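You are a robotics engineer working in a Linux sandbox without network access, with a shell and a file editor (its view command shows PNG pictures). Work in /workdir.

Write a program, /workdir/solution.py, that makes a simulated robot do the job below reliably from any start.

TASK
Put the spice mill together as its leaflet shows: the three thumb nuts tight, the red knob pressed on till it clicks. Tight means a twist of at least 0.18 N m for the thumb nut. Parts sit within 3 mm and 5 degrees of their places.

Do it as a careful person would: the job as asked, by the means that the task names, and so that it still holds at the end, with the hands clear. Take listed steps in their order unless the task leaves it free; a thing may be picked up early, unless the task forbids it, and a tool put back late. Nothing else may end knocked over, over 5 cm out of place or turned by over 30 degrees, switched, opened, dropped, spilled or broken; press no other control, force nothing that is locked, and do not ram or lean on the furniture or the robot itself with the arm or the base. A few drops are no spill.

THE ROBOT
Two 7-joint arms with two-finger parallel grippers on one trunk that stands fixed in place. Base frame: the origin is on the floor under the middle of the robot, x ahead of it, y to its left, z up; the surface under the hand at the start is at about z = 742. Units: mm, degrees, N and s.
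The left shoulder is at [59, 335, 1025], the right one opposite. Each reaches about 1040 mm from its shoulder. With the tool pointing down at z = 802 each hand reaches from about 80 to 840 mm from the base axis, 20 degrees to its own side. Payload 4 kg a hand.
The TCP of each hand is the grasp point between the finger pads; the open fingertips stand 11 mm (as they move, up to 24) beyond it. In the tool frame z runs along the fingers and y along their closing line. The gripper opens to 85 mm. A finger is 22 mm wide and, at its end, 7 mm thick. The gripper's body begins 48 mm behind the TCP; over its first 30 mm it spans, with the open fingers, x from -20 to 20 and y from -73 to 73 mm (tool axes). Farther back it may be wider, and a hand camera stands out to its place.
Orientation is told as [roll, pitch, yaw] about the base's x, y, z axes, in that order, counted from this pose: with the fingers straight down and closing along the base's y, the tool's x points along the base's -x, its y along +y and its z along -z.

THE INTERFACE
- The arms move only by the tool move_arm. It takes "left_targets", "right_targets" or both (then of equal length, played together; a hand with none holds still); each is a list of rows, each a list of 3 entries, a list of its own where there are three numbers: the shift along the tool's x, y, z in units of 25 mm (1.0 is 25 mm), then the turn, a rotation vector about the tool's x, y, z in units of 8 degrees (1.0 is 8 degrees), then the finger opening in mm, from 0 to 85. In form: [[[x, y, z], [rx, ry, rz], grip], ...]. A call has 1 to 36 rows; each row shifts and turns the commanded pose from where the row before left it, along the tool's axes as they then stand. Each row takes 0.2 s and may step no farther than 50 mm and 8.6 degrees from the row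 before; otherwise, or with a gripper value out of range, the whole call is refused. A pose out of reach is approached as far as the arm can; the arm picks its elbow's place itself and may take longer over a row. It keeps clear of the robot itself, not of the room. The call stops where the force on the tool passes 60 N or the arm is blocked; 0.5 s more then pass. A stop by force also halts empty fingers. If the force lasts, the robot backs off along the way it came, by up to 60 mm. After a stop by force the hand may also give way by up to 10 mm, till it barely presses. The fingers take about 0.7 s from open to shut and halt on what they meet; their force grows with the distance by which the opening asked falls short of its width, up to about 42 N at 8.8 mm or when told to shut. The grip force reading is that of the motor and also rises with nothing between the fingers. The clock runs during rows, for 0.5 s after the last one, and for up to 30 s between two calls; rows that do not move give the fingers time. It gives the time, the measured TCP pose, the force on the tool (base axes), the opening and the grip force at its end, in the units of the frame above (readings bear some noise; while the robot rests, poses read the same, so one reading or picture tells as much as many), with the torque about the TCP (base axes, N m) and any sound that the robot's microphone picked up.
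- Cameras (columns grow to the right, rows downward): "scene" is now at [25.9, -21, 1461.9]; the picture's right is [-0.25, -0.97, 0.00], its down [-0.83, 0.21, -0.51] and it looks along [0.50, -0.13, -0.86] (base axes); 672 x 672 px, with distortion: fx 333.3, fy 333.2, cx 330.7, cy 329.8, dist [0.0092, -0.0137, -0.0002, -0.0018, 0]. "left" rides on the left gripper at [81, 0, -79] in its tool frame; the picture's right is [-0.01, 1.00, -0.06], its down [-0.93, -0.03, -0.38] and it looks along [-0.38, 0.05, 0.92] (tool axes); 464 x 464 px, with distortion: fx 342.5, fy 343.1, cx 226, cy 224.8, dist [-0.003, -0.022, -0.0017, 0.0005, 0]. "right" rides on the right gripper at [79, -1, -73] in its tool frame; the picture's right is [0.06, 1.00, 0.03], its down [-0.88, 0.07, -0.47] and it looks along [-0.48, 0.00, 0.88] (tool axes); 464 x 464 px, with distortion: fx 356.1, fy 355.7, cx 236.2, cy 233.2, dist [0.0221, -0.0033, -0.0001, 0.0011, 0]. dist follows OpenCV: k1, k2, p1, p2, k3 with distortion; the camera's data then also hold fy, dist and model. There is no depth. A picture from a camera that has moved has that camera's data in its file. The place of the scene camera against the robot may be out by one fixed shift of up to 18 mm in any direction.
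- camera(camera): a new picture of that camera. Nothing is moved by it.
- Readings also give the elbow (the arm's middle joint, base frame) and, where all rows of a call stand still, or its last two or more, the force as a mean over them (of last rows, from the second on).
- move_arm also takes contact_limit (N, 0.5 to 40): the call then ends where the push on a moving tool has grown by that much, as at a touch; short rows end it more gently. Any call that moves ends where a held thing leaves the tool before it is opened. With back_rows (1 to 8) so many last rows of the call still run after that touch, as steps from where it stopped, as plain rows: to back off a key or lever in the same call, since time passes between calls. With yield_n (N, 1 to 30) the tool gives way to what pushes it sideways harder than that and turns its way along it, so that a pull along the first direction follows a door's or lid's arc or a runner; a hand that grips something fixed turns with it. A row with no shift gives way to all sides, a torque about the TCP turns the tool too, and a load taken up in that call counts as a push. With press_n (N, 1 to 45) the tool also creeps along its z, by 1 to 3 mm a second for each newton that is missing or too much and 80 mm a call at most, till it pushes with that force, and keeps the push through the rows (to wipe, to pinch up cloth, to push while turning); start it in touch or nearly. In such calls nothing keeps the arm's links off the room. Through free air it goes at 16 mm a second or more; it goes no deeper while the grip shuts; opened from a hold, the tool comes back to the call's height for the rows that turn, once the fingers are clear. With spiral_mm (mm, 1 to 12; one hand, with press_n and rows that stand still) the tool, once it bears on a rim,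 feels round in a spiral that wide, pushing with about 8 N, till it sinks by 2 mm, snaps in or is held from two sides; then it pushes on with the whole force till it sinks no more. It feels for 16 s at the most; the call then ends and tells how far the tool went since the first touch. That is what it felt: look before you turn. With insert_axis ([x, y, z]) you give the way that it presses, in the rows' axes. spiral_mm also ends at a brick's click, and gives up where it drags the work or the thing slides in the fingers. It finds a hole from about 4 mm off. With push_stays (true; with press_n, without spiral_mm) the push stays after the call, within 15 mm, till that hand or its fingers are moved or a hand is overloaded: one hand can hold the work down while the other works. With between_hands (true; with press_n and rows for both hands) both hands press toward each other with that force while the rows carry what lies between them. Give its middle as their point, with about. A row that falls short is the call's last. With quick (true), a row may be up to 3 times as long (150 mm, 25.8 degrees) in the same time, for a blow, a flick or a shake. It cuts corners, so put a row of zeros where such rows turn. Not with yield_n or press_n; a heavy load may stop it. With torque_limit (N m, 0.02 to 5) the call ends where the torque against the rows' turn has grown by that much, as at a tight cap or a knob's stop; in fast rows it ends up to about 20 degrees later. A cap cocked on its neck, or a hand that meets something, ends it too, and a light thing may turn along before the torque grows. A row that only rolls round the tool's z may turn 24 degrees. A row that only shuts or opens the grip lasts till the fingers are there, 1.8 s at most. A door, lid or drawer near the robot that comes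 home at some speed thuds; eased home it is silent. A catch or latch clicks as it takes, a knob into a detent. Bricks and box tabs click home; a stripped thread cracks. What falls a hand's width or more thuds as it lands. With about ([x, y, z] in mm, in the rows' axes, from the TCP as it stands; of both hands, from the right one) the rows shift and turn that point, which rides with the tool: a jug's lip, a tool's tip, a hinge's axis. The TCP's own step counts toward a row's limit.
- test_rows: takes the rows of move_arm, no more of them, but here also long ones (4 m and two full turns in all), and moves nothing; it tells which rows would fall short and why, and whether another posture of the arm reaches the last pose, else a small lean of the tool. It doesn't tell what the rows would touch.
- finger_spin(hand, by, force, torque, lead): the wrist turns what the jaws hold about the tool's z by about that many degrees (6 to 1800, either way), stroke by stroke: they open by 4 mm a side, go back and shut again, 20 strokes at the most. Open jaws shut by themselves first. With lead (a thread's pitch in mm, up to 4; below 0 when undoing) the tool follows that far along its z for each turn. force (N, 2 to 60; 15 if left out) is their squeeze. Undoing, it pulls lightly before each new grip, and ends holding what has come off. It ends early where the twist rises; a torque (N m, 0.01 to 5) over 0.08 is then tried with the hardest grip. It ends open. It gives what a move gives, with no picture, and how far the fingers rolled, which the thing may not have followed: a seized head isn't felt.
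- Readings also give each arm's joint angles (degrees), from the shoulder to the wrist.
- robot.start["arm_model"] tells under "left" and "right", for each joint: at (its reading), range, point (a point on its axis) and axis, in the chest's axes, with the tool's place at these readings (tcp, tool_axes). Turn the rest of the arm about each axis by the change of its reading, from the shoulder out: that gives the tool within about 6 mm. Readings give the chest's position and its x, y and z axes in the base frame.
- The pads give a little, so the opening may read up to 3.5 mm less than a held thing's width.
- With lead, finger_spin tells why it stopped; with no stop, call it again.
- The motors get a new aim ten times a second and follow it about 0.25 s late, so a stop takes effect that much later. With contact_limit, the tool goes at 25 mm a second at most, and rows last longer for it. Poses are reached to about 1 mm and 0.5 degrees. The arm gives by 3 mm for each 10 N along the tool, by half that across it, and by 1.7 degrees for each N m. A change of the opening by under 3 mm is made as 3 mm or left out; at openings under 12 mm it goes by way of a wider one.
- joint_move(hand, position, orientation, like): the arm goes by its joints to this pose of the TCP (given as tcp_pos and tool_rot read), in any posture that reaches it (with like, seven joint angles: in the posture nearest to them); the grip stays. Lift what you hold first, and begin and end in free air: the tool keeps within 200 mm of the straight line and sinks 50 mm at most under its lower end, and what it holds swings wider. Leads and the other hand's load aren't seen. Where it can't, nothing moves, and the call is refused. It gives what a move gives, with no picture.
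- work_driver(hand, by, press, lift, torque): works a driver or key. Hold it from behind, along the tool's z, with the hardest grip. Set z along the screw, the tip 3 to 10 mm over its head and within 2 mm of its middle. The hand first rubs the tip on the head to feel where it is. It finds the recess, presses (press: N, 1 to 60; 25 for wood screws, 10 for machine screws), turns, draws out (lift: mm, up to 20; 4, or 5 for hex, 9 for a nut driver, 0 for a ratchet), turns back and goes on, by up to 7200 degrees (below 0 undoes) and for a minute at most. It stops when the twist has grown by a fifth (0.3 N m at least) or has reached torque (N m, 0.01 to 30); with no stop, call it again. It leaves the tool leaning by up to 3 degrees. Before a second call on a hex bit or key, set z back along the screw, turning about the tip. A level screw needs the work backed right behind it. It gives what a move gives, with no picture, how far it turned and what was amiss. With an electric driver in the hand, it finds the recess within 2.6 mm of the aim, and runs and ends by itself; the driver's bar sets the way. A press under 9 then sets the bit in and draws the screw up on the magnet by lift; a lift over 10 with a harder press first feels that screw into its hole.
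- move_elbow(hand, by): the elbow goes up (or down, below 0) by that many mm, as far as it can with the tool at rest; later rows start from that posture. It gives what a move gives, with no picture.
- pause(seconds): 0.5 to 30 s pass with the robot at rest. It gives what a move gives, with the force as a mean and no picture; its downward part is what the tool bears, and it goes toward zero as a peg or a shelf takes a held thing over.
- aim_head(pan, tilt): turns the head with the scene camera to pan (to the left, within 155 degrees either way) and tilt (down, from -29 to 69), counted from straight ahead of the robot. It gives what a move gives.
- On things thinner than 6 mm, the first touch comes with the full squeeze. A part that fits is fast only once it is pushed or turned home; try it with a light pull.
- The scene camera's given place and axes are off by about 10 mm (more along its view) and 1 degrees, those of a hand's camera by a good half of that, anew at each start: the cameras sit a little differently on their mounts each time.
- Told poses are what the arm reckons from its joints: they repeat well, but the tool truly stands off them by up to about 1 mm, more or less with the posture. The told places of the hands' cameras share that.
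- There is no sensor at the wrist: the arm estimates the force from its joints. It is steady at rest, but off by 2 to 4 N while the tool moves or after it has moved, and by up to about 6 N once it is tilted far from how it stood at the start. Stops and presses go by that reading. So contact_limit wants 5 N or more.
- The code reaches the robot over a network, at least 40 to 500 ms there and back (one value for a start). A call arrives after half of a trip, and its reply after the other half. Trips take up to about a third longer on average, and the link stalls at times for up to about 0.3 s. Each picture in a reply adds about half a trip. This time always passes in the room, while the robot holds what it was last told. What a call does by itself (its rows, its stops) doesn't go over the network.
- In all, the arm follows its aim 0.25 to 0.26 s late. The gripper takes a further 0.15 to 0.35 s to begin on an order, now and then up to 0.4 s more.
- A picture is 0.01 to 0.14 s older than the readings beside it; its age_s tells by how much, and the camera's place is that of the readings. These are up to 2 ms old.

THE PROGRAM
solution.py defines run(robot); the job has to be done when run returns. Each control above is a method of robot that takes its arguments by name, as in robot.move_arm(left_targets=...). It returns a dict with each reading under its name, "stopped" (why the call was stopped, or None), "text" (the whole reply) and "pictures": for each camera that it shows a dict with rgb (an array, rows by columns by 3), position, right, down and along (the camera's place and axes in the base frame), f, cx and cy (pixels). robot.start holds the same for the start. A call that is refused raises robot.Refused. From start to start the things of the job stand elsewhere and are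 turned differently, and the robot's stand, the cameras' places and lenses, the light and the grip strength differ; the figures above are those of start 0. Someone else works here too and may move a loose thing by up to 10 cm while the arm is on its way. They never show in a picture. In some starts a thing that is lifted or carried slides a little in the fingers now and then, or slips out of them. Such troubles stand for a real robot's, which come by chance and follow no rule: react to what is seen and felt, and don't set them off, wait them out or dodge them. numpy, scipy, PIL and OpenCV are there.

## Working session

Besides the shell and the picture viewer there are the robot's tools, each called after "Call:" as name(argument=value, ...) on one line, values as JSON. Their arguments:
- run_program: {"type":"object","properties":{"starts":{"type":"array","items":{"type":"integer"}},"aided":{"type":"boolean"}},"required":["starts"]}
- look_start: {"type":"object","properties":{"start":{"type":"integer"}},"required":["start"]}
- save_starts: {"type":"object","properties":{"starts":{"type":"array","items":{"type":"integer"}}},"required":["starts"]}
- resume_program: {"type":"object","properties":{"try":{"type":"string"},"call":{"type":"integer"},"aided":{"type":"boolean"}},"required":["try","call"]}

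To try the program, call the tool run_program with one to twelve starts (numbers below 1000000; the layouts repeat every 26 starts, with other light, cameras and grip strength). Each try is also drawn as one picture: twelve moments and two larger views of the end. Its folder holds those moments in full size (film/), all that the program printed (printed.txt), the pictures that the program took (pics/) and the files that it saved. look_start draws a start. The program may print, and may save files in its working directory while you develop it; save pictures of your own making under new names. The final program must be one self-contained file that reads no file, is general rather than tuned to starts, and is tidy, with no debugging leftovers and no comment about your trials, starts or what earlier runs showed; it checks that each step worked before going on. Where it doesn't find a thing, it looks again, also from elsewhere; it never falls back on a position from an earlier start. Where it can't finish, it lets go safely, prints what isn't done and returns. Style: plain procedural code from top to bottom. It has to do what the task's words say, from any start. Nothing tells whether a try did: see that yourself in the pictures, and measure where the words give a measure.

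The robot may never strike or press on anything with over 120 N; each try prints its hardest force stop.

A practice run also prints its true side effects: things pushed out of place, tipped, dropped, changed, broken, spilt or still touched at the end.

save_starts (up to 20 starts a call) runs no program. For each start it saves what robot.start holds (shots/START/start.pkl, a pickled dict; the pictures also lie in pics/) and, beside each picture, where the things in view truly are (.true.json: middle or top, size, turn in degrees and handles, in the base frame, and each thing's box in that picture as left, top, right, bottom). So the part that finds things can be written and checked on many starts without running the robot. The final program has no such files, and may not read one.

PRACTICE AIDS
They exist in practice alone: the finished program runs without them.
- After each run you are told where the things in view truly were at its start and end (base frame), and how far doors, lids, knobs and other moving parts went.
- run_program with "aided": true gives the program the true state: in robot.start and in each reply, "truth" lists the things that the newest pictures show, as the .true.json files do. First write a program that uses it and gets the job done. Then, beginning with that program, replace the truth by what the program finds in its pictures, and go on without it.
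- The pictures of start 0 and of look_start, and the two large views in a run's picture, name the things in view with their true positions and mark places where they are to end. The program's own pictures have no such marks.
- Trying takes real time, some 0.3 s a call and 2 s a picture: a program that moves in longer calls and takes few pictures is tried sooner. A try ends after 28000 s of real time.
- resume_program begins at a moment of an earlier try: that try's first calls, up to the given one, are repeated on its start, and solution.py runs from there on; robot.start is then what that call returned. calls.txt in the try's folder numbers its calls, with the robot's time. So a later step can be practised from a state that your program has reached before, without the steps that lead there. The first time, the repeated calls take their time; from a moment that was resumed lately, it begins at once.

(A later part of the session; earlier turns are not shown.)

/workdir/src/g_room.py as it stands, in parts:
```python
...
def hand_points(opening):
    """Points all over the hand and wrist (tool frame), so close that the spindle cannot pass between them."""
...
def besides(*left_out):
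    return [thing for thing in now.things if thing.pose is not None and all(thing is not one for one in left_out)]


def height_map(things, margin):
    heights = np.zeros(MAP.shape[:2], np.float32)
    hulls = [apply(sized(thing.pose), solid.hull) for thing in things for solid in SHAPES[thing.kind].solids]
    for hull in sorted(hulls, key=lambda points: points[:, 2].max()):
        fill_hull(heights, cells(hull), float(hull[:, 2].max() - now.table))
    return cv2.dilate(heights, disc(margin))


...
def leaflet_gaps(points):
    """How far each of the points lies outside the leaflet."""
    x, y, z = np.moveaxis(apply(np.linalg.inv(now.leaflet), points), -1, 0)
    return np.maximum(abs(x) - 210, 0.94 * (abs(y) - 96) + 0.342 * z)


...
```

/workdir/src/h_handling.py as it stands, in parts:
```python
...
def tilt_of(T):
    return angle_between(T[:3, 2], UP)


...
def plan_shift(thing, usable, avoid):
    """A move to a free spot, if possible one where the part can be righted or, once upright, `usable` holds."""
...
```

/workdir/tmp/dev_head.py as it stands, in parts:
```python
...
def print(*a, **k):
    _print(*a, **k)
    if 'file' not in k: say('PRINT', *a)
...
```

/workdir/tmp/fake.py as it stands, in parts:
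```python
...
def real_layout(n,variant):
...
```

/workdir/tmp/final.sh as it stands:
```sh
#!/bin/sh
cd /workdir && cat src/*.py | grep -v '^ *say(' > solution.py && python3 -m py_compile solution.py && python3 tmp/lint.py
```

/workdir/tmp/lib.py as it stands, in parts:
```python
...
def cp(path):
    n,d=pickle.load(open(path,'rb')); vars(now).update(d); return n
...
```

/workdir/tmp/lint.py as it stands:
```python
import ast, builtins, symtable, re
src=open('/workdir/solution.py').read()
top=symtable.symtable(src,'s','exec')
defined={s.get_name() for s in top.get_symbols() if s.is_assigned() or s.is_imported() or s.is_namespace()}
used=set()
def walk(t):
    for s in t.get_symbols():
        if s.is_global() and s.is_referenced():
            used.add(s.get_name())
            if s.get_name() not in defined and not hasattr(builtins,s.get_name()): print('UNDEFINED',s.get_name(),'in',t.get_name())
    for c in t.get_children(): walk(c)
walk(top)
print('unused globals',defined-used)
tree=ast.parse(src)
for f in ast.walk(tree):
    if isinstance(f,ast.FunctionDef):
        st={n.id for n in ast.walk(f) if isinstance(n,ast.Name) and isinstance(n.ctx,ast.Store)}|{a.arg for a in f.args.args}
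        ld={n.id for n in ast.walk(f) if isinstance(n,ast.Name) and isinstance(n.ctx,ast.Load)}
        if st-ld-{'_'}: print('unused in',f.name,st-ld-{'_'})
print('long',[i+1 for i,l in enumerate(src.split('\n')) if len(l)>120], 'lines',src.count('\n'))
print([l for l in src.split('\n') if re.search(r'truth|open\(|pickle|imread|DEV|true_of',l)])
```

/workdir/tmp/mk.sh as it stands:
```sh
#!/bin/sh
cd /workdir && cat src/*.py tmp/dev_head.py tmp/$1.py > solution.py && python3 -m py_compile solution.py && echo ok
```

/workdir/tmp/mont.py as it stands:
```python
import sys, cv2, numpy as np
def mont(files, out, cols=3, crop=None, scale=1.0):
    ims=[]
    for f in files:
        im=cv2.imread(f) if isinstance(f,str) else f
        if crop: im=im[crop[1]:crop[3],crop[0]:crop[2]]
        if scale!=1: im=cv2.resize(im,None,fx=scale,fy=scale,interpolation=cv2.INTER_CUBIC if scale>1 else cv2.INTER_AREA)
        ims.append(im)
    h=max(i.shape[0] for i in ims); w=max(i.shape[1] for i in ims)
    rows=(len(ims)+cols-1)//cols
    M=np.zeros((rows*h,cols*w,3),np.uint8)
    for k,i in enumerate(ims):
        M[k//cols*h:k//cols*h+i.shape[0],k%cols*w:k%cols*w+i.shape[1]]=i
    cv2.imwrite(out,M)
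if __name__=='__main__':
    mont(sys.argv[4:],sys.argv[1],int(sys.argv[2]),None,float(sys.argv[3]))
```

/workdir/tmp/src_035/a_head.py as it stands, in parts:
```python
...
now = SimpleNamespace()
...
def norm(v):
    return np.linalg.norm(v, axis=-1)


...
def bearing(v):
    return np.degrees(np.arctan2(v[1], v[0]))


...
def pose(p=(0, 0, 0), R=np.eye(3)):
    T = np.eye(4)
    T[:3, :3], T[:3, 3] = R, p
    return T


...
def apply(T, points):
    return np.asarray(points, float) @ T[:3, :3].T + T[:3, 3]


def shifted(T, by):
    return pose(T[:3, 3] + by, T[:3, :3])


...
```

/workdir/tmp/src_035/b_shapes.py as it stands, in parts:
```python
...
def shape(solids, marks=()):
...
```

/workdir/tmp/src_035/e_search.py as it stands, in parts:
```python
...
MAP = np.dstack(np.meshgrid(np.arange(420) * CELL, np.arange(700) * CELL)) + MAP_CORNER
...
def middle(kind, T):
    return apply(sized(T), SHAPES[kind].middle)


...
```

```bash
cd /workdir; python3 tmp/chk.py runs/039*; pgrep -f fake.py; cat tmp/f1.txt tmp/f2.txt | grep -c " ok "; cat tmp/f1.txt tmp/f2.txt | cut -c1-170 | grep -B1 "^ \|FAIL\|BUG" | grep -v "^--"
```

```text
039_start20 s1.05 11 dra 1.2 rin 1.4 con 1.0 sle 1.4 hop 1.8 cov 1.0 cra 0.8 nut 0.5 nut 0.5 nut 1.2 kno 2.2 ![-0.6  1.9  1. ] t0.0
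039_start46 s1.05 11 dra 0.6 rin 0.8 con 0.5 sle 1.1 hop 1.3 cov 0.4 cra 0.8 nut 0.5 nut 0.5 nut 0.9 kno 2.2 ![-0.6  1.9  1. ] t0.0
102
12.0 ok 14 dra cra dra rin con sle hop nut nut cov cra nut kno kno rows 2506 28s 
     hit napkin| -15 at [713. 186. 767.] @click_knob/set_knob/fetch/shift/take/take/grasp/ease [pressing the knob on] 
     hit napkin| -19 at [713. 186. 764.] @click_knob/set_knob/fetch/shift/take/take/grasp/set_grip [pressing the knob on]
14.0 ok 14 dra rin con sle45 sle hop nut nut cov cra nut kno kno kno rows 2554 34s 
     hit tent| -5 at [836. 197. 851.] @stack/fetch/shift/take/take/grasp/ease [fitting the sleeve]
15.0 ok 13 dra rin con sle hop nut nut cov55 cov cra nut kno kno rows 2460 21s 
     hit napkin| -15 at [691.  60. 797.] @stack/fetch/take/take/grasp/ease [fitting the sleeve] 
     hit napkin| -28 at [691.  60. 784.] @stack/fetch/take/take/grasp/set_grip [fitting the sleeve] 
     hit napkin| -23 at [691.  60. 792.] @stack/fetch/take/take [fitting the sleeve]
18.0 ok 13 cra dra rin con sle hop nut nut cov cra nut kno kno rows 2468 20s 
     limit| right [ 553. -175.  807.] l405 [ 16.  36.   0. 115. -21.   7.  26.] @stack/thread_on/carry/travel [fitting the ring]
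19.0 ok 14 dra rin con sle hop nut nut cov cra nut nut kno kno kno rows 2470 23s 
     hit napkin| -42 at [699. 220. 777.] @click_knob/set_knob/fetch/shift/take/take [pressing the knob on] 
     hit napkin| -24 at [699. 220. 795.] @click_knob/set_knob/fetch/shift/set_down/carry/travel [pressing the knob on]
24.0 ok 15 cra nut dra rin con sle hop nut nut cov cra nut nut kno kno rows 2753 22s 
     limit| left [710.  93. 829.] l520 [ 21.  46.   0.  91.   9.   7. -10.] @stack/thread_on/carry/travel [fitting the ring]
1.2 ok 16 con nut dra rin con sle hop nut nut cov cra nut nut kno kno60 kno rows 2913 29s 
     limit| right [537. -97. 802.] l417 [ 25.  38.   0. 113. -25.   7.  32.] @stack/thread_on/carry/travel [fitting the ring]
12.2 ok 13 cra dra rin con sle hop nut nut cov cra nut kno kno rows 2255 24s 
     hit napkin| -16 at [706. 190. 771.] @click_knob/set_knob/fetch/shift/take/take/grasp/ease [pressing the knob on] 
     hit napkin| -20 at [706. 190. 764.] @click_knob/set_knob/fetch/shift/take/take/grasp/set_grip [pressing the knob on]
15.2 ok 15 rin dra rin con sle hop nut nut cov55 cov cra nut kno kno kno rows 2642 32s 
     hit napkin| -15 at [701.  67. 793.] @stack/fetch/take/take/grasp/ease [fitting the sleeve] 
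     hit napkin| -32 at [701.  67. 775.] @stack/fetch/take/take/grasp/set_grip [fitting the sleeve] 
     hit napkin| -43 at [701.  67. 783.] @stack/fetch/take/take [fitting the sleeve] 
     hit napkin| -20 at [701.  67. 805.] @stack/thread_on/carry/travel [fitting the sleeve]
17.2 ok 14 nut dra rin con sle hop nut nut cov cra nut nut kno kno rows 2375 25s 
     limit| left [443.  95. 796.] l329 [  30.   33.    0.  129. -157.    8.   69.] @click_knob/set_knob/fetch/shift/set_down/carry/travel [pressing the knob on]
18.2 ok 15 cra dra rin con sle hop nut nut cov cov cra nut kno kno kno rows 2679 28s 
     limit| right [ 559. -176.  808.] l411 [ 16.  36.   0. 114. -20.   8.  25.] @stack/thread_on/carry/travel [fitting the ring]
19.2 ok 13 dra rin con sle hop nut nut cov cra nut nut kno kno rows 2410 25s 
     hit napkin| -16 at [693. 227. 787.] @click_knob/set_knob/fetch/shift/take/take/grasp/ease [pressing the knob on] 
     hit napkin| -38 at [693. 227. 766.] @click_knob/set_knob/fetch/shift/take/take/grasp/set_grip [pressing the knob on] 
     hit napkin| -37 at [693. 227. 774.] @click_knob/set_knob/fetch/shift/take/take [pressing the knob on]
13.1 ok 12 dra rin con sle hop nut nut cov cra nut kno kno rows 2155 24s
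14.1 FAIL fitting the sleeve: no hand can get at the sleeve 4 dra rin con cov rows 555 33s
15.1 ok 14 dra rin con sle hop nut nut cov55 cov cra nut kno kno kno rows 2692 32s 
     hit napkin| -17 at [693.  74. 808.] @stack/fetch/take/take/grasp/ease [fitting the sleeve] 
     hit napkin| -36 at [693.  74. 790.] @stack/fetch/take/take/grasp/set_grip [fitting the sleeve] 
     hit napkin| -43 at [693.  74. 798.] @stack/fetch/take/take [fitting the sleeve] 
     hit napkin| -20 at [693.  74. 820.] @stack/thread_on/carry/travel [fitting the sleeve]
19.1 ok 14 dra rin con sle hop nut nut cov cra nut nut kno kno kno rows 2516 23s 
     hit napkin| -42 at [709. 220. 782.] @click_knob/set_knob/fetch/shift/take/take [pressing the knob on] 
     hit napkin| -24 at [709. 220. 800.] @click_knob/set_knob/fetch/shift/set_down/carry/travel [pressing the knob on]
12.3 ok 15 dra cra dra rin con sle hop nut nut cov cra nut kno kno kno rows 2724 28s 
     hit napkin| -17 at [718. 186. 800.] @click_knob/set_knob/fetch/shift/take/take/grasp/ease [pressing the knob on]
13.3 ok 12 dra rin con sle hop nut nut cov cra nut kno kno rows 2183 21s
14.3 FAIL fitting the sleeve: no hand can get at the sleeve 4 dra rin con cov rows 557 28s
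15.3 ok 14 dra rin con sle hop nut nut cov55 cov cra nut kno kno kno rows 2670 30s 
     hit napkin| -15 at [705.  69. 806.] @stack/fetch/take/take/grasp/ease [fitting the sleeve] 
     hit napkin| -36 at [705.  69. 786.] @stack/fetch/take/take/grasp/set_grip [fitting the sleeve] 
     hit napkin| -42 at [705.  69. 794.] @stack/fetch/take/take [fitting the sleeve] 
     hit napkin| -20 at [705.  69. 816.] @stack/thread_on/carry/travel [fitting the sleeve]
16.3 ok 14 dra cov dra rin con sle hop nut nut cov cra nut kno kno rows 2615 26s 
     limit| left [571. 184. 813.] l411 [ 15.  36.   0. 114. -22.   6. 118.] @click_knob/set_knob/fetch/shift/set_down/carry/travel [pressing the knob on]
19.3 ok 14 dra dra rin con sle hop nut nut cov cra nut nut kno kno rows 2472 26s 
     hit napkin| -17 at [689. 230. 805.] @click_knob/set_knob/fetch/shift/take/take/grasp/ease [pressing the knob on] 
     hit napkin| -49 at [689. 230. 775.] @click_knob/set_knob/fetch/shift/take/take/grasp/set_grip [pressing the knob on] 
     hit napkin| -41 at [689. 230. 783.] @click_knob/set_knob/fetch/shift/take/take [pressing the knob on]
```

```bash
cd /workdir; sh tmp/final.sh >/dev/null; cat > tmp/v7.py <<'EOF'
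__name__='x'
exec(open('/workdir/tmp/fake.py').read())
for v in (0,1,2,3):
    real_layout(14,v); k=[t for t in now.things if t.kind=='sleeve'][0]
    print(v,'W',round(420*norm(now.leaflet[:3,0])),'sleeve centre gap',leaflet_gaps(middle('sleeve',k.pose)).round(1))
cp('runs/034_start14/cp_01.pkl'); L=now.leaflet.copy(); now.failed=[]
k=[t for t in now.things if t.kind=='sleeve'][0]
for dy in (0,3,6,9,12):
    now.leaflet=shifted(L,(0,dy,0)); m=plan_shift(k,lambda T:True,0)
    print('fitted+',dy,'gap',leaflet_gaps(middle('sleeve',k.pose)).round(1), m and (m.hand,round(m.cost,1),round(bearing((k.pose@m.grip)[:3,0])),round(180-tilt_of(k.pose@m.grip)),leaflet_gaps(apply(k.pose@m.grip,hand_points(round(m.width+m.spare)))).min().round(1)))
EOF
python3 tmp/v7.py
```

```text
0 W 402 sleeve centre gap 19.0
1 W 424 sleeve centre gap 6.9
2 W 398 sleeve centre gap 21.3
3 W 430 sleeve centre gap 4.1
fitted+ 0 gap 21.8 ('left', np.float64(29.7), -60, 45, np.float64(0.4))
fitted+ 3 gap 18.6 ('left', np.float64(31.3), -60, 45, np.float64(-2.8))
fitted+ 6 gap 15.4 ('left', np.float64(33.0), -60, 45, np.float64(-4.4))
fitted+ 9 gap 12.2 ('left', np.float64(34.9), -60, 62, np.float64(-5.7))
fitted+ 12 gap 9.0 None
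```

```bash
cd /workdir; sh tmp/mk.sh full; rm -rf tmp/src_040; cp -r src tmp/src_040; df -h /workdir | tail -1
```

```text
ok
/dev/vda        252G  5.6G   76G   7% /
```

Call:
run_program(starts=[39,40,41,42,43,44,45,47,48,49,50,51], aided=true)

```text
start 39: the program ran to its end; ended at 318 s after 149 calls; force stops 0; side effects: none; picture: runs/040_start39/film.png
truly, at the start (base frame, mm): spice mill body middle [582.0, -72.0, 814.0], turned 139.0 degrees; mill drawer middle [458.0, 250.0, 755.0], turned 103.0 degrees; grinding ring middle [772.0, 302.0, 747.0], turned -85.0 degrees; grinding cone middle [726.0, -14.0, 753.0], turned -135.0 degrees; brass hopper middle [715.0, -344.0, 766.0], turned 1.0 degrees; spindle sleeve middle [715.0, 243.0, 758.0], turned -57.0 degrees; hopper cover middle [628.0, 110.0, 748.0], turned -21.0 degrees; crank middle [407.0, -178.0, 749.0], turned -171.0 degrees; thumb nut middle [437.0, -29.0, 745.0], turned -28.0 degrees; thumb nut middle [562.0, -366.0, 745.0], turned 96.0 degrees; thumb nut middle [535.0, 80.0, 745.0], turned -59.0 degrees; crank knob middle [644.0, 209.0, 750.0], turned -125.0 degrees
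truly, at the end (base frame, mm): spice mill body middle [582.0, -72.0, 814.0], turned 139.0 degrees; mill drawer middle [585.0, -70.0, 763.0], turned 138.0 degrees; grinding ring middle [576.0, -79.0, 808.0], turned -31.0 degrees; grinding cone middle [726.0, -14.0, 753.0], turned -135.0 degrees; brass hopper middle [715.0, -344.0, 766.0], turned 1.0 degrees; spindle sleeve middle [715.0, 243.0, 758.0], turned -57.0 degrees; hopper cover middle [628.0, 110.0, 748.0], turned -21.0 degrees; crank middle [407.0, -178.0, 749.0], turned -171.0 degrees; thumb nut middle [437.0, -29.0, 745.0], turned -28.0 degrees; thumb nut middle [562.0, -366.0, 745.0], turned 96.0 degrees; thumb nut middle [535.0, 80.0, 745.0], turned -59.0 degrees; crank knob middle [644.0, 209.0, 750.0], turned -125.0 degrees; red napkin middle [667.0, 441.0, 763.0], its own corners [[715.0, 533.0, 740.0], [645.0, 470.0, 739.0], [653.0, 328.0, 739.0], [721.0, 480.0, 739.0]], 17% lying open; spice mill leaflet middle [895.0, 65.0, 862.0], turned -90.0 degrees
Stopped at fitting the cone: no hand can get at the cone. Not done: fitting the cone, fitting the sleeve, fitting the hopper, screwing the first nut on, tightening the first nut, screwing the second nut on, tightening the second nut, fitting the cover, fitting the crank, screwing the top nut on, squaring the crank, tightening the top nut, pressing the knob on, checking that the top nut is still tight

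start 40: the program ran to its end; ended at 1871 s after 726 calls; force stops 0; side effects: none; picture: runs/040_start40/film.png
truly, at the start (base frame, mm): spice mill body middle [500.0, -56.0, 812.0], turned 28.0 degrees; mill drawer middle [429.0, 202.0, 751.0], turned -87.0 degrees; grinding ring middle [749.0, -4.0, 743.0], turned -68.0 degrees; grinding cone middle [670.0, 152.0, 749.0], turned 141.0 degrees; brass hopper middle [722.0, -360.0, 762.0], turned -7.0 degrees; spindle sleeve middle [887.0, 177.0, 754.0], turned 38.0 degrees; hopper cover middle [789.0, 292.0, 743.0], turned -179.0 degrees; crank middle [448.0, -393.0, 745.0], turned 151.0 degrees; thumb nut middle [674.0, -16.0, 741.0], turned -150.0 degrees; thumb nut middle [655.0, -258.0, 741.0], turned -37.0 degrees; thumb nut middle [659.0, -162.0, 741.0], turned -17.0 degrees; crank knob middle [605.0, 141.0, 746.0], turned -152.0 degrees; red napkin middle [657.0, 391.0, 758.0], its own corners [[704.0, 484.0, 735.0], [635.0, 420.0, 734.0], [645.0, 278.0, 734.0], [711.0, 432.0, 734.0]], 17% lying open; spice mill leaflet middle [893.0, -42.0, 857.0], turned -90.0 degrees
truly, at the end (base frame, mm): spice mill body middle [500.0, -56.0, 812.0], turned 28.0 degrees; mill drawer middle [501.0, -59.0, 759.0], turned 28.0 degrees; brass hopper middle [496.0, -47.0, 825.0], turned 28.0 degrees; hopper cover middle [496.0, -46.0, 857.0], turned 120.0 degrees; crank middle [531.0, -28.0, 880.0], turned 27.0 degrees; thumb nut middle [495.0, -47.0, 886.0], turned -94.0 degrees; thumb nut middle [556.0, -14.0, 809.0], turned 77.0 degrees; thumb nut middle [435.0, -79.0, 809.0], turned 156.0 degrees; crank knob middle [568.0, -9.0, 894.0], turned 116.0 degrees; red napkin middle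 [657.0, 391.0, 758.0], its own corners [[704.0, 484.0, 735.0], [635.0, 420.0, 734.0], [645.0, 278.0, 734.0], [711.0, 432.0, 734.0]], 17% lying open; spice mill leaflet middle [893.0, -42.0, 857.0], turned -90.0 degrees
Setback: the ring is no longer where it was
Setback: the left hand did not get where it should: stopped in row 5 (left hand): the held thing left the tool; the commanded pose is now the measured one
Setback: the nut is not in the fingers
Setback: the right hand did not get where it should: stopped in row 6 (right hand): the held thing left the tool; the commanded pose is now the measured one
The mill is put together: the three nuts are tight and the knob has clicked.

start 41: the program ran to its end; ended at 1561 s after 638 calls; force stops 0; side effects: none; picture: runs/040_start41/film.png
truly, at the start (base frame, mm): spice mill body middle [504.0, -98.0, 822.0], turned -13.0 degrees; mill drawer middle [422.0, -286.0, 761.0], turned 46.0 degrees; grinding ring middle [457.0, -211.0, 753.0], turned -40.0 degrees; grinding cone middle [728.0, -174.0, 759.0], turned -143.0 degrees; brass hopper middle [693.0, -412.0, 771.0], turned -101.0 degrees; spindle sleeve middle [702.0, 73.0, 764.0], turned -150.0 degrees; hopper cover middle [934.0, -19.0, 753.0], turned 81.0 degrees; crank middle [660.0, -600.0, 755.0], turned 155.0 degrees; thumb nut middle [614.0, -195.0, 751.0], turned -172.0 degrees; thumb nut middle [497.0, 107.0, 751.0], turned 123.0 degrees; thumb nut middle [539.0, -333.0, 751.0], turned -141.0 degrees; crank knob middle [728.0, -228.0, 756.0], turned -108.0 degrees; red napkin middle [685.0, 187.0, 768.0], its own corners [[736.0, 277.0, 745.0], [664.0, 218.0, 744.0], [666.0, 75.0, 744.0], [741.0, 225.0, 744.0]],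 17% lying open
truly, at the end (base frame, mm): spice mill body middle [504.0, -98.0, 822.0], turned -13.0 degrees; mill drawer middle [503.0, -101.0, 769.0], turned -13.0 degrees; brass hopper middle [507.0, -88.0, 835.0], turned -14.0 degrees; hopper cover middle [507.0, -88.0, 866.0], turned -81.0 degrees; crank middle [545.0, -97.0, 889.0], turned -14.0 degrees; thumb nut middle [440.0, -72.0, 819.0], turned -106.0 degrees; thumb nut middle [507.0, -88.0, 895.0], turned 38.0 degrees; crank knob middle [586.0, -107.0, 903.0], turned -164.0 degrees; red napkin middle [685.0, 187.0, 768.0], its own corners [[736.0, 277.0, 745.0], [664.0, 218.0, 744.0], [666.0, 75.0, 744.0], [741.0, 225.0, 744.0]], 17% lying open; spice mill leaflet middle [881.0, -283.0, 867.0], turned -89.0 degrees
The mill is put together: the three nuts are tight and the knob has clicked.

start 42: the program ran to its end; ended at 2190 s after 896 calls; force stops 0; side effects: none; picture: runs/040_start42/film.png
truly, at the start (base frame, mm): spice mill body middle [703.0, -11.0, 821.0], turned 107.0 degrees; mill drawer middle [517.0, 83.0, 765.0], turned -52.0 degrees; grinding ring middle [395.0, -105.0, 757.0], turned -83.0 degrees; grinding cone middle [832.0, 175.0, 763.0], turned -134.0 degrees; brass hopper middle [749.0, -310.0, 775.0], turned 79.0 degrees; spindle sleeve middle [506.0, 291.0, 767.0], turned 143.0 degrees; hopper cover middle [546.0, -88.0, 757.0], turned -132.0 degrees; crank middle [454.0, -366.0, 759.0], turned -43.0 degrees; thumb nut middle [557.0, -204.0, 755.0], turned 73.0 degrees; thumb nut middle [676.0, -237.0, 755.0], turned 143.0 degrees; thumb nut middle [645.0, 144.0, 755.0], turned 43.0 degrees; crank knob middle [697.0, 191.0, 760.0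], turned -120.0 degrees; red napkin middle [738.0, 378.0, 773.0], its own corners [[793.0, 466.0, 750.0], [718.0, 410.0, 749.0], [714.0, 267.0, 749.0], [795.0, 413.0, 749.0]], 17% lying open; spice mill leaflet middle [914.0, -140.0, 873.0], turned -97.0 degrees
truly, at the end (base frame, mm): spice mill body middle [518.0, -78.0, 821.0], turned 112.0 degrees; mill drawer middle [521.0, -77.0, 772.0], turned 112.0 degrees; brass hopper middle [509.0, -82.0, 833.0], turned 112.0 degrees; hopper cover middle [509.0, -81.0, 862.0], turned 132.0 degrees; crank middle [495.0, -47.0, 883.0], turned 112.0 degrees; thumb nut middle [533.0, -140.0, 818.0], turned -39.0 degrees; thumb nut middle [486.0, -22.0, 818.0], turned -151.0 degrees; thumb nut middle [509.0, -81.0, 889.0], turned -152.0 degrees; crank knob middle [481.0, -11.0, 897.0], turned 52.0 degrees; red napkin middle [738.0, 378.0, 773.0], its own corners [[793.0, 466.0, 750.0], [718.0, 410.0, 749.0], [714.0, 267.0, 749.0], [795.0, 413.0, 749.0]], 17% lying open; spice mill leaflet middle [914.0, -140.0, 873.0], turned -97.0 degrees
Setback: the drawer is not in the fingers
Setback: the drawer does not go in
Setback: the drawer does not go in
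Setback: the drawer does not go in
Setback: the nut is no longer where it was
The mill is put together: the three nuts are tight and the knob has clicked.

start 43: the program ran to its end; ended at 1950 s after 741 calls; force stops 0; side effects: none; picture: runs/040_start43/film.png
truly, at the start (base frame, mm): spice mill body middle [616.0, -74.0, 826.0], turned -96.0 degrees; mill drawer middle [666.0, 120.0, 766.0], turned 33.0 degrees; grinding ring middle [535.0, -285.0, 758.0], turned -177.0 degrees; grinding cone middle [582.0, 243.0, 764.0], turned -169.0 degrees; brass hopper middle [619.0, -272.0, 776.0], turned -71.0 degrees; spindle sleeve middle [532.0, 118.0, 769.0], turned 65.0 degrees; hopper cover middle [763.0, -178.0, 758.0], turned -131.0 degrees; crank middle [438.0, -238.0, 760.0], turned 63.0 degrees; thumb nut middle [492.0, -77.0, 756.0], turned -152.0 degrees; thumb nut middle [519.0, -195.0, 756.0], turned -118.0 degrees; thumb nut middle [707.0, 218.0, 756.0], turned 26.0 degrees; crank knob middle [447.0, 103.0, 761.0], turned 110.0 degrees
truly, at the end (base frame, mm): spice mill body middle [616.0, -74.0, 826.0], turned -96.0 degrees; mill drawer middle [613.0, -75.0, 774.0], turned -96.0 degrees; brass hopper middle [626.0, -75.0, 838.0], turned -97.0 degrees; hopper cover middle [626.0, -75.0, 869.0], turned -176.0 degrees; crank middle [621.0, -114.0, 892.0], turned -97.0 degrees; thumb nut middle [633.0, -9.0, 823.0], turned -65.0 degrees; thumb nut middle [626.0, -75.0, 898.0], turned 168.0 degrees; thumb nut middle [619.0, -142.0, 823.0], turned -161.0 degrees; crank knob middle [616.0, -154.0, 905.0], turned -142.0 degrees; red napkin middle [664.0, 393.0, 773.0], its own corners [[710.0, 485.0, 750.0], [641.0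, 422.0, 749.0], [652.0, 279.0, 749.0], [718.0, 433.0, 749.0]], 17% lying open; spice mill leaflet middle [901.0, -40.0, 877.0], turned -89.0 degrees
Setback: the nut is no longer where it was
Setback: the right hand did not get where it should: stopped in row 12 (right hand): the held thing left the tool; the commanded pose is now the measured one
Setback: the nut is not in the fingers
The mill is put together: the three nuts are tight and the knob has clicked.

start 44: the program ran to its end; ended at 1815 s after 672 calls; force stops 0; side effects: none; picture: runs/040_start44/film.png
truly, at the start (base frame, mm): spice mill body middle [657.0, -22.0, 826.0], turned -33.0 degrees; mill drawer middle [587.0, 238.0, 762.0], turned -86.0 degrees; grinding ring middle [636.0, -331.0, 754.0], turned -82.0 degrees; grinding cone middle [700.0, 96.0, 760.0], turned -8.0 degrees; brass hopper middle [687.0, -207.0, 773.0], turned -159.0 degrees; spindle sleeve middle [732.0, 261.0, 765.0], turned -100.0 degrees; hopper cover middle [818.0, 329.0, 754.0], turned -155.0 degrees; crank middle [454.0, 58.0, 756.0], turned -50.0 degrees; thumb nut middle [474.0, -124.0, 751.0], turned -174.0 degrees; thumb nut middle [535.0, -235.0, 751.0], turned -14.0 degrees; thumb nut middle [730.0, 180.0, 751.0], turned -78.0 degrees; crank knob middle [413.0, 232.0, 757.0], turned -83.0 degrees; red napkin middle [644.0, 448.0, 769.0], its own corners [[687.0, 542.0, 746.0], [620.0, 477.0, 745.0], [635.0, 335.0, 745.0], [696.0, 490.0, 745.0]], 17% lying open
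truly, at the end (base frame, mm): spice mill body middle [470.0, 20.0, 826.0], turned -30.0 degrees; mill drawer middle [469.0, 17.0, 771.0], turned -30.0 degrees; brass hopper middle [476.0, 29.0, 840.0], turned -30.0 degrees; hopper cover middle [476.0, 30.0, 873.0], turned -113.0 degrees; crank middle [512.0, 8.0, 896.0], turned -31.0 degrees; thumb nut middle [414.0, 66.0, 823.0], turned -60.0 degrees; thumb nut middle [538.0, -6.0, 823.0], turned 162.0 degrees; thumb nut middle [476.0, 30.0, 903.0], turned -66.0 degrees; crank knob middle [549.0, -14.0, 911.0], turned 88.0 degrees; red napkin middle [644.0, 448.0, 769.0], its own corners [[687.0, 542.0, 746.0], [620.0, 477.0, 745.0], [635.0, 335.0, 745.0], [696.0, 490.0, 745.0]], 17% lying open; spice mill leaflet middle [900.0, 20.0, 875.0], turned -89.0 degrees
Setback: the body is not in the fingers
The mill is put together: the three nuts are tight and the knob has clicked.

start 45: the program ran to its end; ended at 1872 s after 656 calls; force stops 0; side effects: none; picture: runs/040_start45/film.png
truly, at the start (base frame, mm): spice mill body middle [436.0, -138.0, 821.0], turned -135.0 degrees; mill drawer middle [621.0, -97.0, 760.0], turned -84.0 degrees; grinding ring middle [545.0, -349.0, 752.0], turned 118.0 degrees; grinding cone middle [774.0, 32.0, 758.0], turned -110.0 degrees; brass hopper middle [750.0, -415.0, 771.0], turned 119.0 degrees; spindle sleeve middle [600.0, -163.0, 763.0], turned 3.0 degrees; hopper cover middle [480.0, 151.0, 752.0], turned 22.0 degrees; crank middle [726.0, -250.0, 754.0], turned -115.0 degrees; thumb nut middle [480.0, -330.0, 750.0], turned 107.0 degrees; thumb nut middle [717.0, 45.0, 750.0], turned -6.0 degrees; thumb nut middle [591.0, -248.0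, 750.0], turned -69.0 degrees; crank knob middle [699.0, 223.0, 755.0], turned -9.0 degrees; red napkin middle [650.0, 325.0, 767.0], its own corners [[693.0, 419.0, 744.0], [626.0, 353.0, 743.0], [641.0, 211.0, 743.0], [702.0, 368.0, 743.0]], 17% lying open
truly, at the end (base frame, mm): spice mill body middle [435.0, -138.0, 821.0], turned -135.0 degrees; mill drawer middle [434.0, -135.0, 768.0], turned -135.0 degrees; brass hopper middle [442.0, -145.0, 834.0], turned 45.0 degrees; hopper cover middle [442.0, -145.0, 866.0], turned -145.0 degrees; crank middle [414.0, -173.0, 888.0], turned -136.0 degrees; thumb nut middle [394.0, -193.0, 818.0], turned 101.0 degrees; thumb nut middle [442.0, -145.0, 894.0], turned -28.0 degrees; thumb nut middle [491.0, -97.0, 818.0], turned 28.0 degrees; crank knob middle [384.0, -201.0, 902.0], turned 28.0 degrees; red napkin middle [651.0, 323.0, 767.0], its own corners [[694.0, 419.0, 747.0], [626.0, 353.0, 743.0], [635.0, 208.0, 743.0], [703.0, 370.0, 743.0]], 18% lying open; spice mill leaflet middle [909.0, -93.0, 869.0], turned -88.0 degrees
The mill is put together: the three nuts are tight and the knob has clicked.

start 47: the program ran to its end; ended at 1599 s after 677 calls; force stops 0; side effects: none; picture: runs/040_start47/film.png
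truly, at the start (base frame, mm): spice mill body middle [571.0, -82.0, 823.0], turned -80.0 degrees; mill drawer middle [704.0, 36.0, 764.0], turned -104.0 degrees; grinding ring middle [719.0, -481.0, 756.0], turned -153.0 degrees; grinding cone middle [429.0, 204.0, 762.0], turned 19.0 degrees; brass hopper middle [835.0, -345.0, 774.0], turned -41.0 degrees; spindle sleeve middle [726.0, -115.0, 766.0], turned -157.0 degrees; hopper cover middle [857.0, 285.0, 756.0], turned 108.0 degrees; crank middle [637.0, -237.0, 758.0], turned -88.0 degrees; thumb nut middle [602.0, 94.0, 754.0], turned -161.0 degrees; thumb nut middle [508.0, -275.0, 754.0], turned -140.0 degrees; thumb nut middle [600.0, -266.0, 754.0], turned -130.0 degrees; crank knob middle [692.0, -130.0, 759.0], turned -78.0 degrees
truly, at the end (base frame, mm): spice mill body middle [571.0, -82.0, 823.0], turned -80.0 degrees; mill drawer middle [568.0, -82.0, 771.0], turned -80.0 degrees; brass hopper middle [580.0, -79.0, 835.0], turned -79.0 degrees; hopper cover middle [580.0, -80.0, 866.0], turned -63.0 degrees; crank middle [587.0, -118.0, 887.0], turned -80.0 degrees; thumb nut middle [581.0, -80.0, 893.0], turned -175.0 degrees; thumb nut middle [592.0, -145.0, 820.0], turned 143.0 degrees; thumb nut middle [569.0, -15.0, 820.0], turned -103.0 degrees; crank knob middle [594.0, -158.0, 901.0], turned -66.0 degrees; red napkin middle [715.0, 375.0, 771.0], its own corners [[762.0, 467.0, 748.0], [692.0, 405.0, 747.0], [701.0, 262.0, 747.0], [769.0, 415.0, 747.0]], 17% lying open; spice mill leaflet middle [937.0, -49.0, 888.0], turned -91.0 degrees
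Setback: the cover does not go on
The mill is put together: the three nuts are tight and the knob has clicked.

start 48: the program ran to its end; ended at 1971 s after 760 calls; force stops 0; side effects: none; picture: runs/040_start48/film.png
truly, at the start (base frame, mm): spice mill body middle [673.0, -75.0, 806.0], turned 108.0 degrees; mill drawer middle [794.0, 226.0, 749.0], turned 170.0 degrees; grinding ring middle [495.0, 10.0, 742.0], turned 177.0 degrees; grinding cone middle [525.0, 239.0, 747.0], turned 31.0 degrees; brass hopper middle [739.0, -413.0, 759.0], turned 175.0 degrees; spindle sleeve middle [599.0, 62.0, 752.0], turned -52.0 degrees; hopper cover middle [492.0, -145.0, 742.0], turned 23.0 degrees; crank middle [465.0, -258.0, 743.0], turned -104.0 degrees; thumb nut middle [723.0, -232.0, 740.0], turned 43.0 degrees; thumb nut middle [463.0, -71.0, 740.0], turned 19.0 degrees; thumb nut middle [560.0, -315.0, 740.0], turned 144.0 degrees; crank knob middle [721.0, 102.0, 745.0], turned -148.0 degrees; red napkin middle [652.0, 355.0, 758.0], its own corners [[692.0, 451.0, 735.0], [627.0, 383.0, 734.0], [647.0, 242.0, 734.0], [702.0, 400.0, 734.0]], 17% lying open
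truly, at the end (base frame, mm): spice mill body middle [591.0, -99.0, 806.0], turned 111.0 degrees; mill drawer middle [594.0, -99.0, 757.0], turned 111.0 degrees; brass hopper middle [583.0, -102.0, 817.0], turned 111.0 degrees; hopper cover middle [582.0, -103.0, 847.0], turned 51.0 degrees; crank middle [570.0, -68.0, 867.0], turned 110.0 degrees; thumb nut middle [560.0, -43.0, 803.0], turned -97.0 degrees; thumb nut middle [582.0, -102.0, 873.0], turned -80.0 degrees; thumb nut middle [604.0, -162.0, 803.0], turned 25.0 degrees; crank knob middle [557.0, -32.0, 881.0], turned -25.0 degrees; red napkin middle [652.0, 355.0, 758.0], its own corners [[692.0, 451.0, 735.0], [627.0, 383.0, 734.0], [647.0, 242.0, 734.0], [702.0, 400.0, 734.0]], 17% lying open; spice mill leaflet middle [915.0, -61.0, 876.0], turned -86.0 degrees
Setback: the right hand did not get where it should: stopped in row 6 (right hand): the held thing left the tool; the commanded pose is now the measured one
Setback: the cover is no longer where it was
The mill is put together: the three nuts are tight and the knob has clicked.

start 49: the program ran to its end; ended at 2063 s after 719 calls; force stops 0; side effects: none; picture: runs/040_start49/film.png
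truly, at the start (base frame, mm): spice mill body middle [683.0, -128.0, 828.0], turned -75.0 degrees; mill drawer middle [477.0, -19.0, 766.0], turned -67.0 degrees; grinding ring middle [758.0, 49.0, 758.0], turned 3.0 degrees; grinding cone middle [437.0, 114.0, 764.0], turned -16.0 degrees; brass hopper middle [433.0, -133.0, 777.0], turned -7.0 degrees; spindle sleeve middle [569.0, 177.0, 769.0], turned -176.0 degrees; hopper cover middle [662.0, 136.0, 758.0], turned 118.0 degrees; crank middle [380.0, -400.0, 760.0], turned 0.0 degrees; thumb nut middle [572.0, 102.0, 756.0], turned -163.0 degrees; thumb nut middle [535.0, 72.0, 756.0], turned 61.0 degrees; thumb nut middle [601.0, -373.0, 756.0], turned -143.0 degrees; crank knob middle [815.0, 72.0, 761.0], turned 147.0 degrees
truly, at the end (base frame, mm): spice mill body middle [552.0, -167.0, 828.0], turned -75.0 degrees; mill drawer middle [549.0, -167.0, 774.0], turned -75.0 degrees; brass hopper middle [562.0, -164.0, 840.0], turned 105.0 degrees; hopper cover middle [562.0, -165.0, 872.0], turned 13.0 degrees; crank middle [573.0, -203.0, 895.0], turned -75.0 degrees; thumb nut middle [562.0, -164.0, 901.0], turned -29.0 degrees; thumb nut middle [544.0, -98.0, 824.0], turned -153.0 degrees; thumb nut middle [580.0, -231.0, 824.0], turned 153.0 degrees; crank knob middle [583.0, -243.0, 909.0], turned 30.0 degrees; spice mill leaflet middle [929.0, -128.0, 891.0], turned -96.0 degrees; red napkin middle [747.0, 330.0, 773.0], its own corners [[804.0, 417.0, 750.0], [728.0, 362.0, 749.0], [721.0, 220.0, 749.0], [805.0, 364.0, 749.0]], 17% lying open
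Setback: the body is not in the fingers
Setback: the drawer does not go in
Setback: the drawer does not go in
Setback: the ring is no longer where it was
The mill is put together: the three nuts are tight and the knob has clicked.

start 50: the program ran to its end; ended at 1779 s after 760 calls; force stops 0; side effects: none; picture: runs/040_start50/film.png
truly, at the start (base frame, mm): spice mill body middle [692.0, -55.0, 817.0], turned 29.0 degrees; mill drawer middle [446.0, -19.0, 760.0], turned -140.0 degrees; grinding ring middle [881.0, 261.0, 752.0], turned 106.0 degrees; grinding cone middle [718.0, 182.0, 758.0], turned -156.0 degrees; brass hopper middle [769.0, -248.0, 770.0], turned 110.0 degrees; spindle sleeve middle [824.0, 109.0, 762.0], turned -65.0 degrees; hopper cover middle [524.0, 142.0, 752.0], turned -49.0 degrees; crank middle [464.0, -117.0, 754.0], turned 141.0 degrees; thumb nut middle [647.0, 263.0, 750.0], turned 135.0 degrees; thumb nut middle [569.0, -291.0, 750.0], turned -123.0 degrees; thumb nut middle [619.0, 13.0, 750.0], turned 18.0 degrees; crank knob middle [581.0, 109.0, 755.0], turned -50.0 degrees; red napkin middle [725.0, 429.0, 768.0], its own corners [[769.0, 523.0, 745.0], [702.0, 458.0, 744.0], [716.0, 316.0, 744.0], [778.0, 471.0, 744.0]], 17% lying open
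truly, at the end (base frame, mm): spice mill body middle [581.0, -152.0, 817.0], turned 27.0 degrees; brass hopper middle [577.0, -143.0, 829.0], turned 27.0 degrees; hopper cover middle [577.0, -144.0, 858.0], turned -169.0 degrees; crank middle [611.0, -127.0, 880.0], turned 26.0 degrees; thumb nut middle [577.0, -143.0, 885.0], turned 85.0 degrees; thumb nut middle [520.0, -172.0, 814.0], turned -21.0 degrees; thumb nut middle [634.0, -115.0, 814.0], turned -179.0 degrees; crank knob middle [645.0, -110.0, 893.0], turned 177.0 degrees; red napkin middle [725.0, 429.0, 768.0], its own corners [[769.0, 523.0, 745.0], [702.0, 458.0, 744.0], [716.0, 316.0, 744.0], [778.0, 471.0, 744.0]], 17% lying open; spice mill leaflet middle [975.0, -16.0, 885.0], turned -87.0 degrees
Setback: the nut is no longer where it was
Setback: the right hand did not get where it should: stopped in row 16 (right hand): the held thing left the tool; the commanded pose is now the measured one
Setback: the left hand did not get where it should: stopped in row 5 (left hand): the held thing left the tool; the commanded pose is now the measured one
The mill is put together: the three nuts are tight and the knob has clicked.

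start 51: the program ran to its end; ended at 1818 s after 669 calls; force stops 0; side effects: none; picture: runs/040_start51/film.png
truly, at the start (base frame, mm): spice mill body middle [708.0, -57.0, 821.0], turned -94.0 degrees; mill drawer middle [559.0, 17.0, 761.0], turned 33.0 degrees; grinding ring middle [624.0, -253.0, 754.0], turned -36.0 degrees; grinding cone middle [625.0, 118.0, 759.0], turned -4.0 degrees; brass hopper middle [375.0, -303.0, 772.0], turned -141.0 degrees; spindle sleeve middle [470.0, 91.0, 764.0], turned -86.0 degrees; hopper cover middle [360.0, 138.0, 754.0], turned -44.0 degrees; crank middle [699.0, -270.0, 756.0], turned 107.0 degrees; thumb nut middle [561.0, -95.0, 752.0], turned 111.0 degrees; thumb nut middle [598.0, -203.0, 752.0], turned 117.0 degrees; thumb nut middle [445.0, -108.0, 752.0], turned -79.0 degrees; crank knob middle [590.0, 261.0, 757.0], turned -126.0 degrees
truly, at the end (base frame, mm): spice mill body middle [561.0, -43.0, 821.0], turned -97.0 degrees; mill drawer middle [558.0, -43.0, 769.0], turned -97.0 degrees; brass hopper middle [571.0, -45.0, 833.0], turned -97.0 degrees; hopper cover middle [571.0, -44.0, 863.0], turned -172.0 degrees; crank middle [566.0, -83.0, 885.0], turned -97.0 degrees; thumb nut middle [570.0, -44.0, 891.0], turned -60.0 degrees; thumb nut middle [563.0, -110.0, 818.0], turned -11.0 degrees; thumb nut middle [578.0, 21.0, 818.0], turned -88.0 degrees; crank knob middle [561.0, -122.0, 899.0], turned -97.0 degrees; red napkin middle [664.0, 387.0, 771.0], its own corners [[709.0, 484.0, 753.0], [639.0, 416.0, 745.0], [656.0, 270.0, 745.0], [716.0, 430.0, 745.0]], 18% lying open; spice mill leaflet middle [916.0, -57.0, 884.0], turned -87.0 degrees
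Setback: the drawer is no longer where it was
The mill is put together: the three nuts are tight and the knob has clicked.
```

```bash
cd /workdir; python3 tmp/chk.py runs/040*; grep -h "leaflet" runs/040*/log.txt | cut -c1-130; grep -v "move_elbow\|joint_move\|checkpoint" runs/040_start39/log.txt | cut -c1-170 | head -12; cat > tmp/v8.py <<'EOF'
exec(open('/workdir/tmp/lib.py').read())
ims=[]
for run in sys.argv[1:]:
    cp(run+'/cp_01.pkl')
    im=np.zeros((*MAP.shape[:2],3),np.uint8); im[...,0]=np.clip(now.clutter*3,0,255); im[...,1]=np.clip(height_map(besides(),0)*20,0,255)
    ims.append(np.ascontiguousarray(im.transpose(1,0,2)[::-1,::-1]))
    if len(sys.argv)<4:
        for t in now.things: print(t.kind, None if t.pose is None else (middle(t.kind,t.pose).round(), round(tilt_of(t.pose))))
mont(ims,'tmp/m.png',min(len(ims),3))
EOF
python3 tmp/v8.py runs/040_start39
```

```text
040_start39 s0.98 10 dra 1.1 rin 0.7 con 177.6 ![ -71.7 -150.4  -61.4] t0.0 sle 368.2 ![ 107.9 -340.   -91.4] t0.0 hop 309.7 ![-283.1  109.8  -60.7] t0.0 cov 228.1 ![  86.  -180.1 -110.4] t0.0 cra 230.5 ![  24.   187.8 -131.5] t0.0 nut 136.0 ![ 70.3 -95.2 -67.1] t0.0 nut 263.9 ![-113.5  228.6  -67.1] t0.0 kno 307.1 ![  59.7 -264.6 -144. ] t81.0
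040_start40 s1.02 11 dra 0.5 rin 0.7 con 0.5 sle 0.7 hop 1.1 cov 1.3 cra 0.9 nut 0.4 nut 0.8 nut 0.8 kno 1.8
040_start41 s1.02 11 dra 0.3 rin 0.7 con 0.6 sle 1.1 hop 1.0 cov 0.8 cra 0.6 nut 0.7 nut 0.5 nut 0.7 kno 1.5
040_start42 s0.95 11 dra 0.4 rin 1.6 con 1.1 sle 1.0 hop 0.9 cov 0.6 cra 0.3 nut 0.4 nut 1.0 nut 0.7 kno 2.2
040_start43 s1.00 11 dra 1.3 rin 1.1 con 0.5 sle 0.5 hop 0.1 cov 0.4 cra 1.0 nut 0.6 nut 0.3 nut 0.5 kno 0.6
040_start44 s1.07 11 dra 0.8 rin 1.2 con 0.9 sle 1.4 hop 1.3 cov 1.1 cra 0.1 nut 1.1 nut 0.8 nut 1.0 kno 1.5
040_start45 s1.02 11 dra 1.4 rin 1.3 con 0.6 sle 1.2 hop 0.9 cov 0.9 cra 0.8 nut 0.6 nut 0.4 nut 0.4 kno 1.0
040_start47 s0.98 11 dra 0.9 rin 0.9 con 0.9 sle 0.8 hop 1.5 cov 0.8 cra 0.9 nut 0.4 nut 0.3 nut 0.6 kno 1.6
040_start48 s0.94 11 dra 1.1 rin 0.7 con 0.9 sle 0.9 hop 1.0 cov 0.6 cra 1.5 nut 1.2 nut 0.7 nut 0.6 ![ 0.5  0.1 -0.4] t180.0 kno 0.9
040_start49 s1.03 11 dra 1.0 rin 0.5 con 0.6 sle 0.5 hop 0.5 cov 0.8 cra 0.8 nut 0.9 nut 1.0 nut 0.5 kno 2.1
040_start50 s0.95 11 dra 1.0 rin 0.7 con 0.8 sle 0.9 hop 0.8 cov 0.8 cra 1.1 nut 0.7 nut 0.7 nut 0.7 kno 1.0
040_start51 s0.98 11 dra 0.9 rin 0.9 con 1.2 sle 0.3 hop 0.9 cov 0.8 cra 0.5 nut 0.9 nut 0.4 nut 0.9 kno 1.9
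  77  149 leaflet 0.63 [807.    62.5  738.45] -89.33 387.59 None
  72  143 leaflet 0.58 [805.5  -40.   733.47] -89.33 397.43 None
  75  133 leaflet 0.58 [ 792.5  -284.5   743.89] -88.33 388.89 None
  73  143 leaflet 0.61 [ 826.5  -130.5   747.63] -96.33 394.8 None
  74  152 leaflet 0.63 [810.  -40.  749.3] -88.67 411.57 None
  75  145 leaflet 0.6 [808.    18.   744.08] -88.67 413.72 None
  75  140 leaflet 0.63 [820.   -96.5  743.21] -88.0 400.55 None
  75  141 leaflet 0.62 [836.5  -46.   746.92] -90.67 450.39 None
  74  158 leaflet 0.56 [815.5  -68.   733.45] -85.33 453.22 None
  71  159 leaflet 0.61 [ 828.5  -117.    749.96] -96.0 445.63 None
  73  128 leaflet 0.67 [874.   -20.5  743.74] -87.0 447.39 None
  71  146 leaflet 0.59 [818.5 -63.5 744. ] -86.33 439.16 None
  76  148    > aim_head {'pan': 0, 'tilt': 45}  [-0.5, -0.3, -0.4]
  77  149 leaflet 0.63 [807.    62.5  738.45] -89.33 387.59 None
  77  149 DONE take_stock
  77  149 DONE make_room
  79  183   fit 1 look_at drawer 0.56 [-0.46 -0.08 -0.25] [ 0.   -0.   -0.09] true [1.  0.6 0. ] tilt 0
  79  183   fit 2 look_at drawer 0.57 [-0.27 -0.05 -0.3 ] [ 0.   -0.   -0.02] true [1.3 0.7 0.3] tilt 0
  82  187   fit 3 look_at drawer 0.60 [ 0.   -0.06  0.13] [ 0.   -0.   -0.06] true [1.3 0.7 0.2] tilt 0
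  82  187   fit 4 look_at drawer 0.59 [-0.02 -0.01 -0.02] [ 0.   -0.   -0.02] true [1.3 0.8 0.2] tilt 0
  88  196   fit 5 measure_hold drawer 0.54 [ 0.44 -0.06 -0.02] [ 0.04 -0.03  0.2 ] true [0.9 0.8 0.1] tilt 0
  88  196   fit 6 measure_hold drawer 0.55 [-0.24 -0.05  0.2 ] [-0.02  0.07 -0.  ] true [0.9 0.8 0.4] tilt 0
  88  196    hold drawer 0.0 0.54 0.55 [ 0.39 -0.06 -0.32] 0.21
  92  205   fit 7 measure_hold drawer 0.44 [ 0.16 -0.03  0.03] [-0.06  0.02  0.14] true [0.4 1.4 0.6] tilt 0
body (array([581., -72., 814.]), 0)
hopper (array([ 715., -344.,  765.]), 0)
drawer (array([457., 249., 755.]), 0)
cover (array([627., 110., 748.]), 0)
ring (array([772., 302., 747.]), 0)
crank (array([ 408., -178.,  749.]), 0)
knob (array([643., 208., 750.]), 80)
nut (array([535.,  80., 745.]), 0)
nut (array([436., -29., 745.]), 0)
nut (array([ 562., -365.,  745.]), 0)
cone (array([1012.,  165.,  753.]), 0)
sleeve (array([714., 243., 758.]), 0)
```

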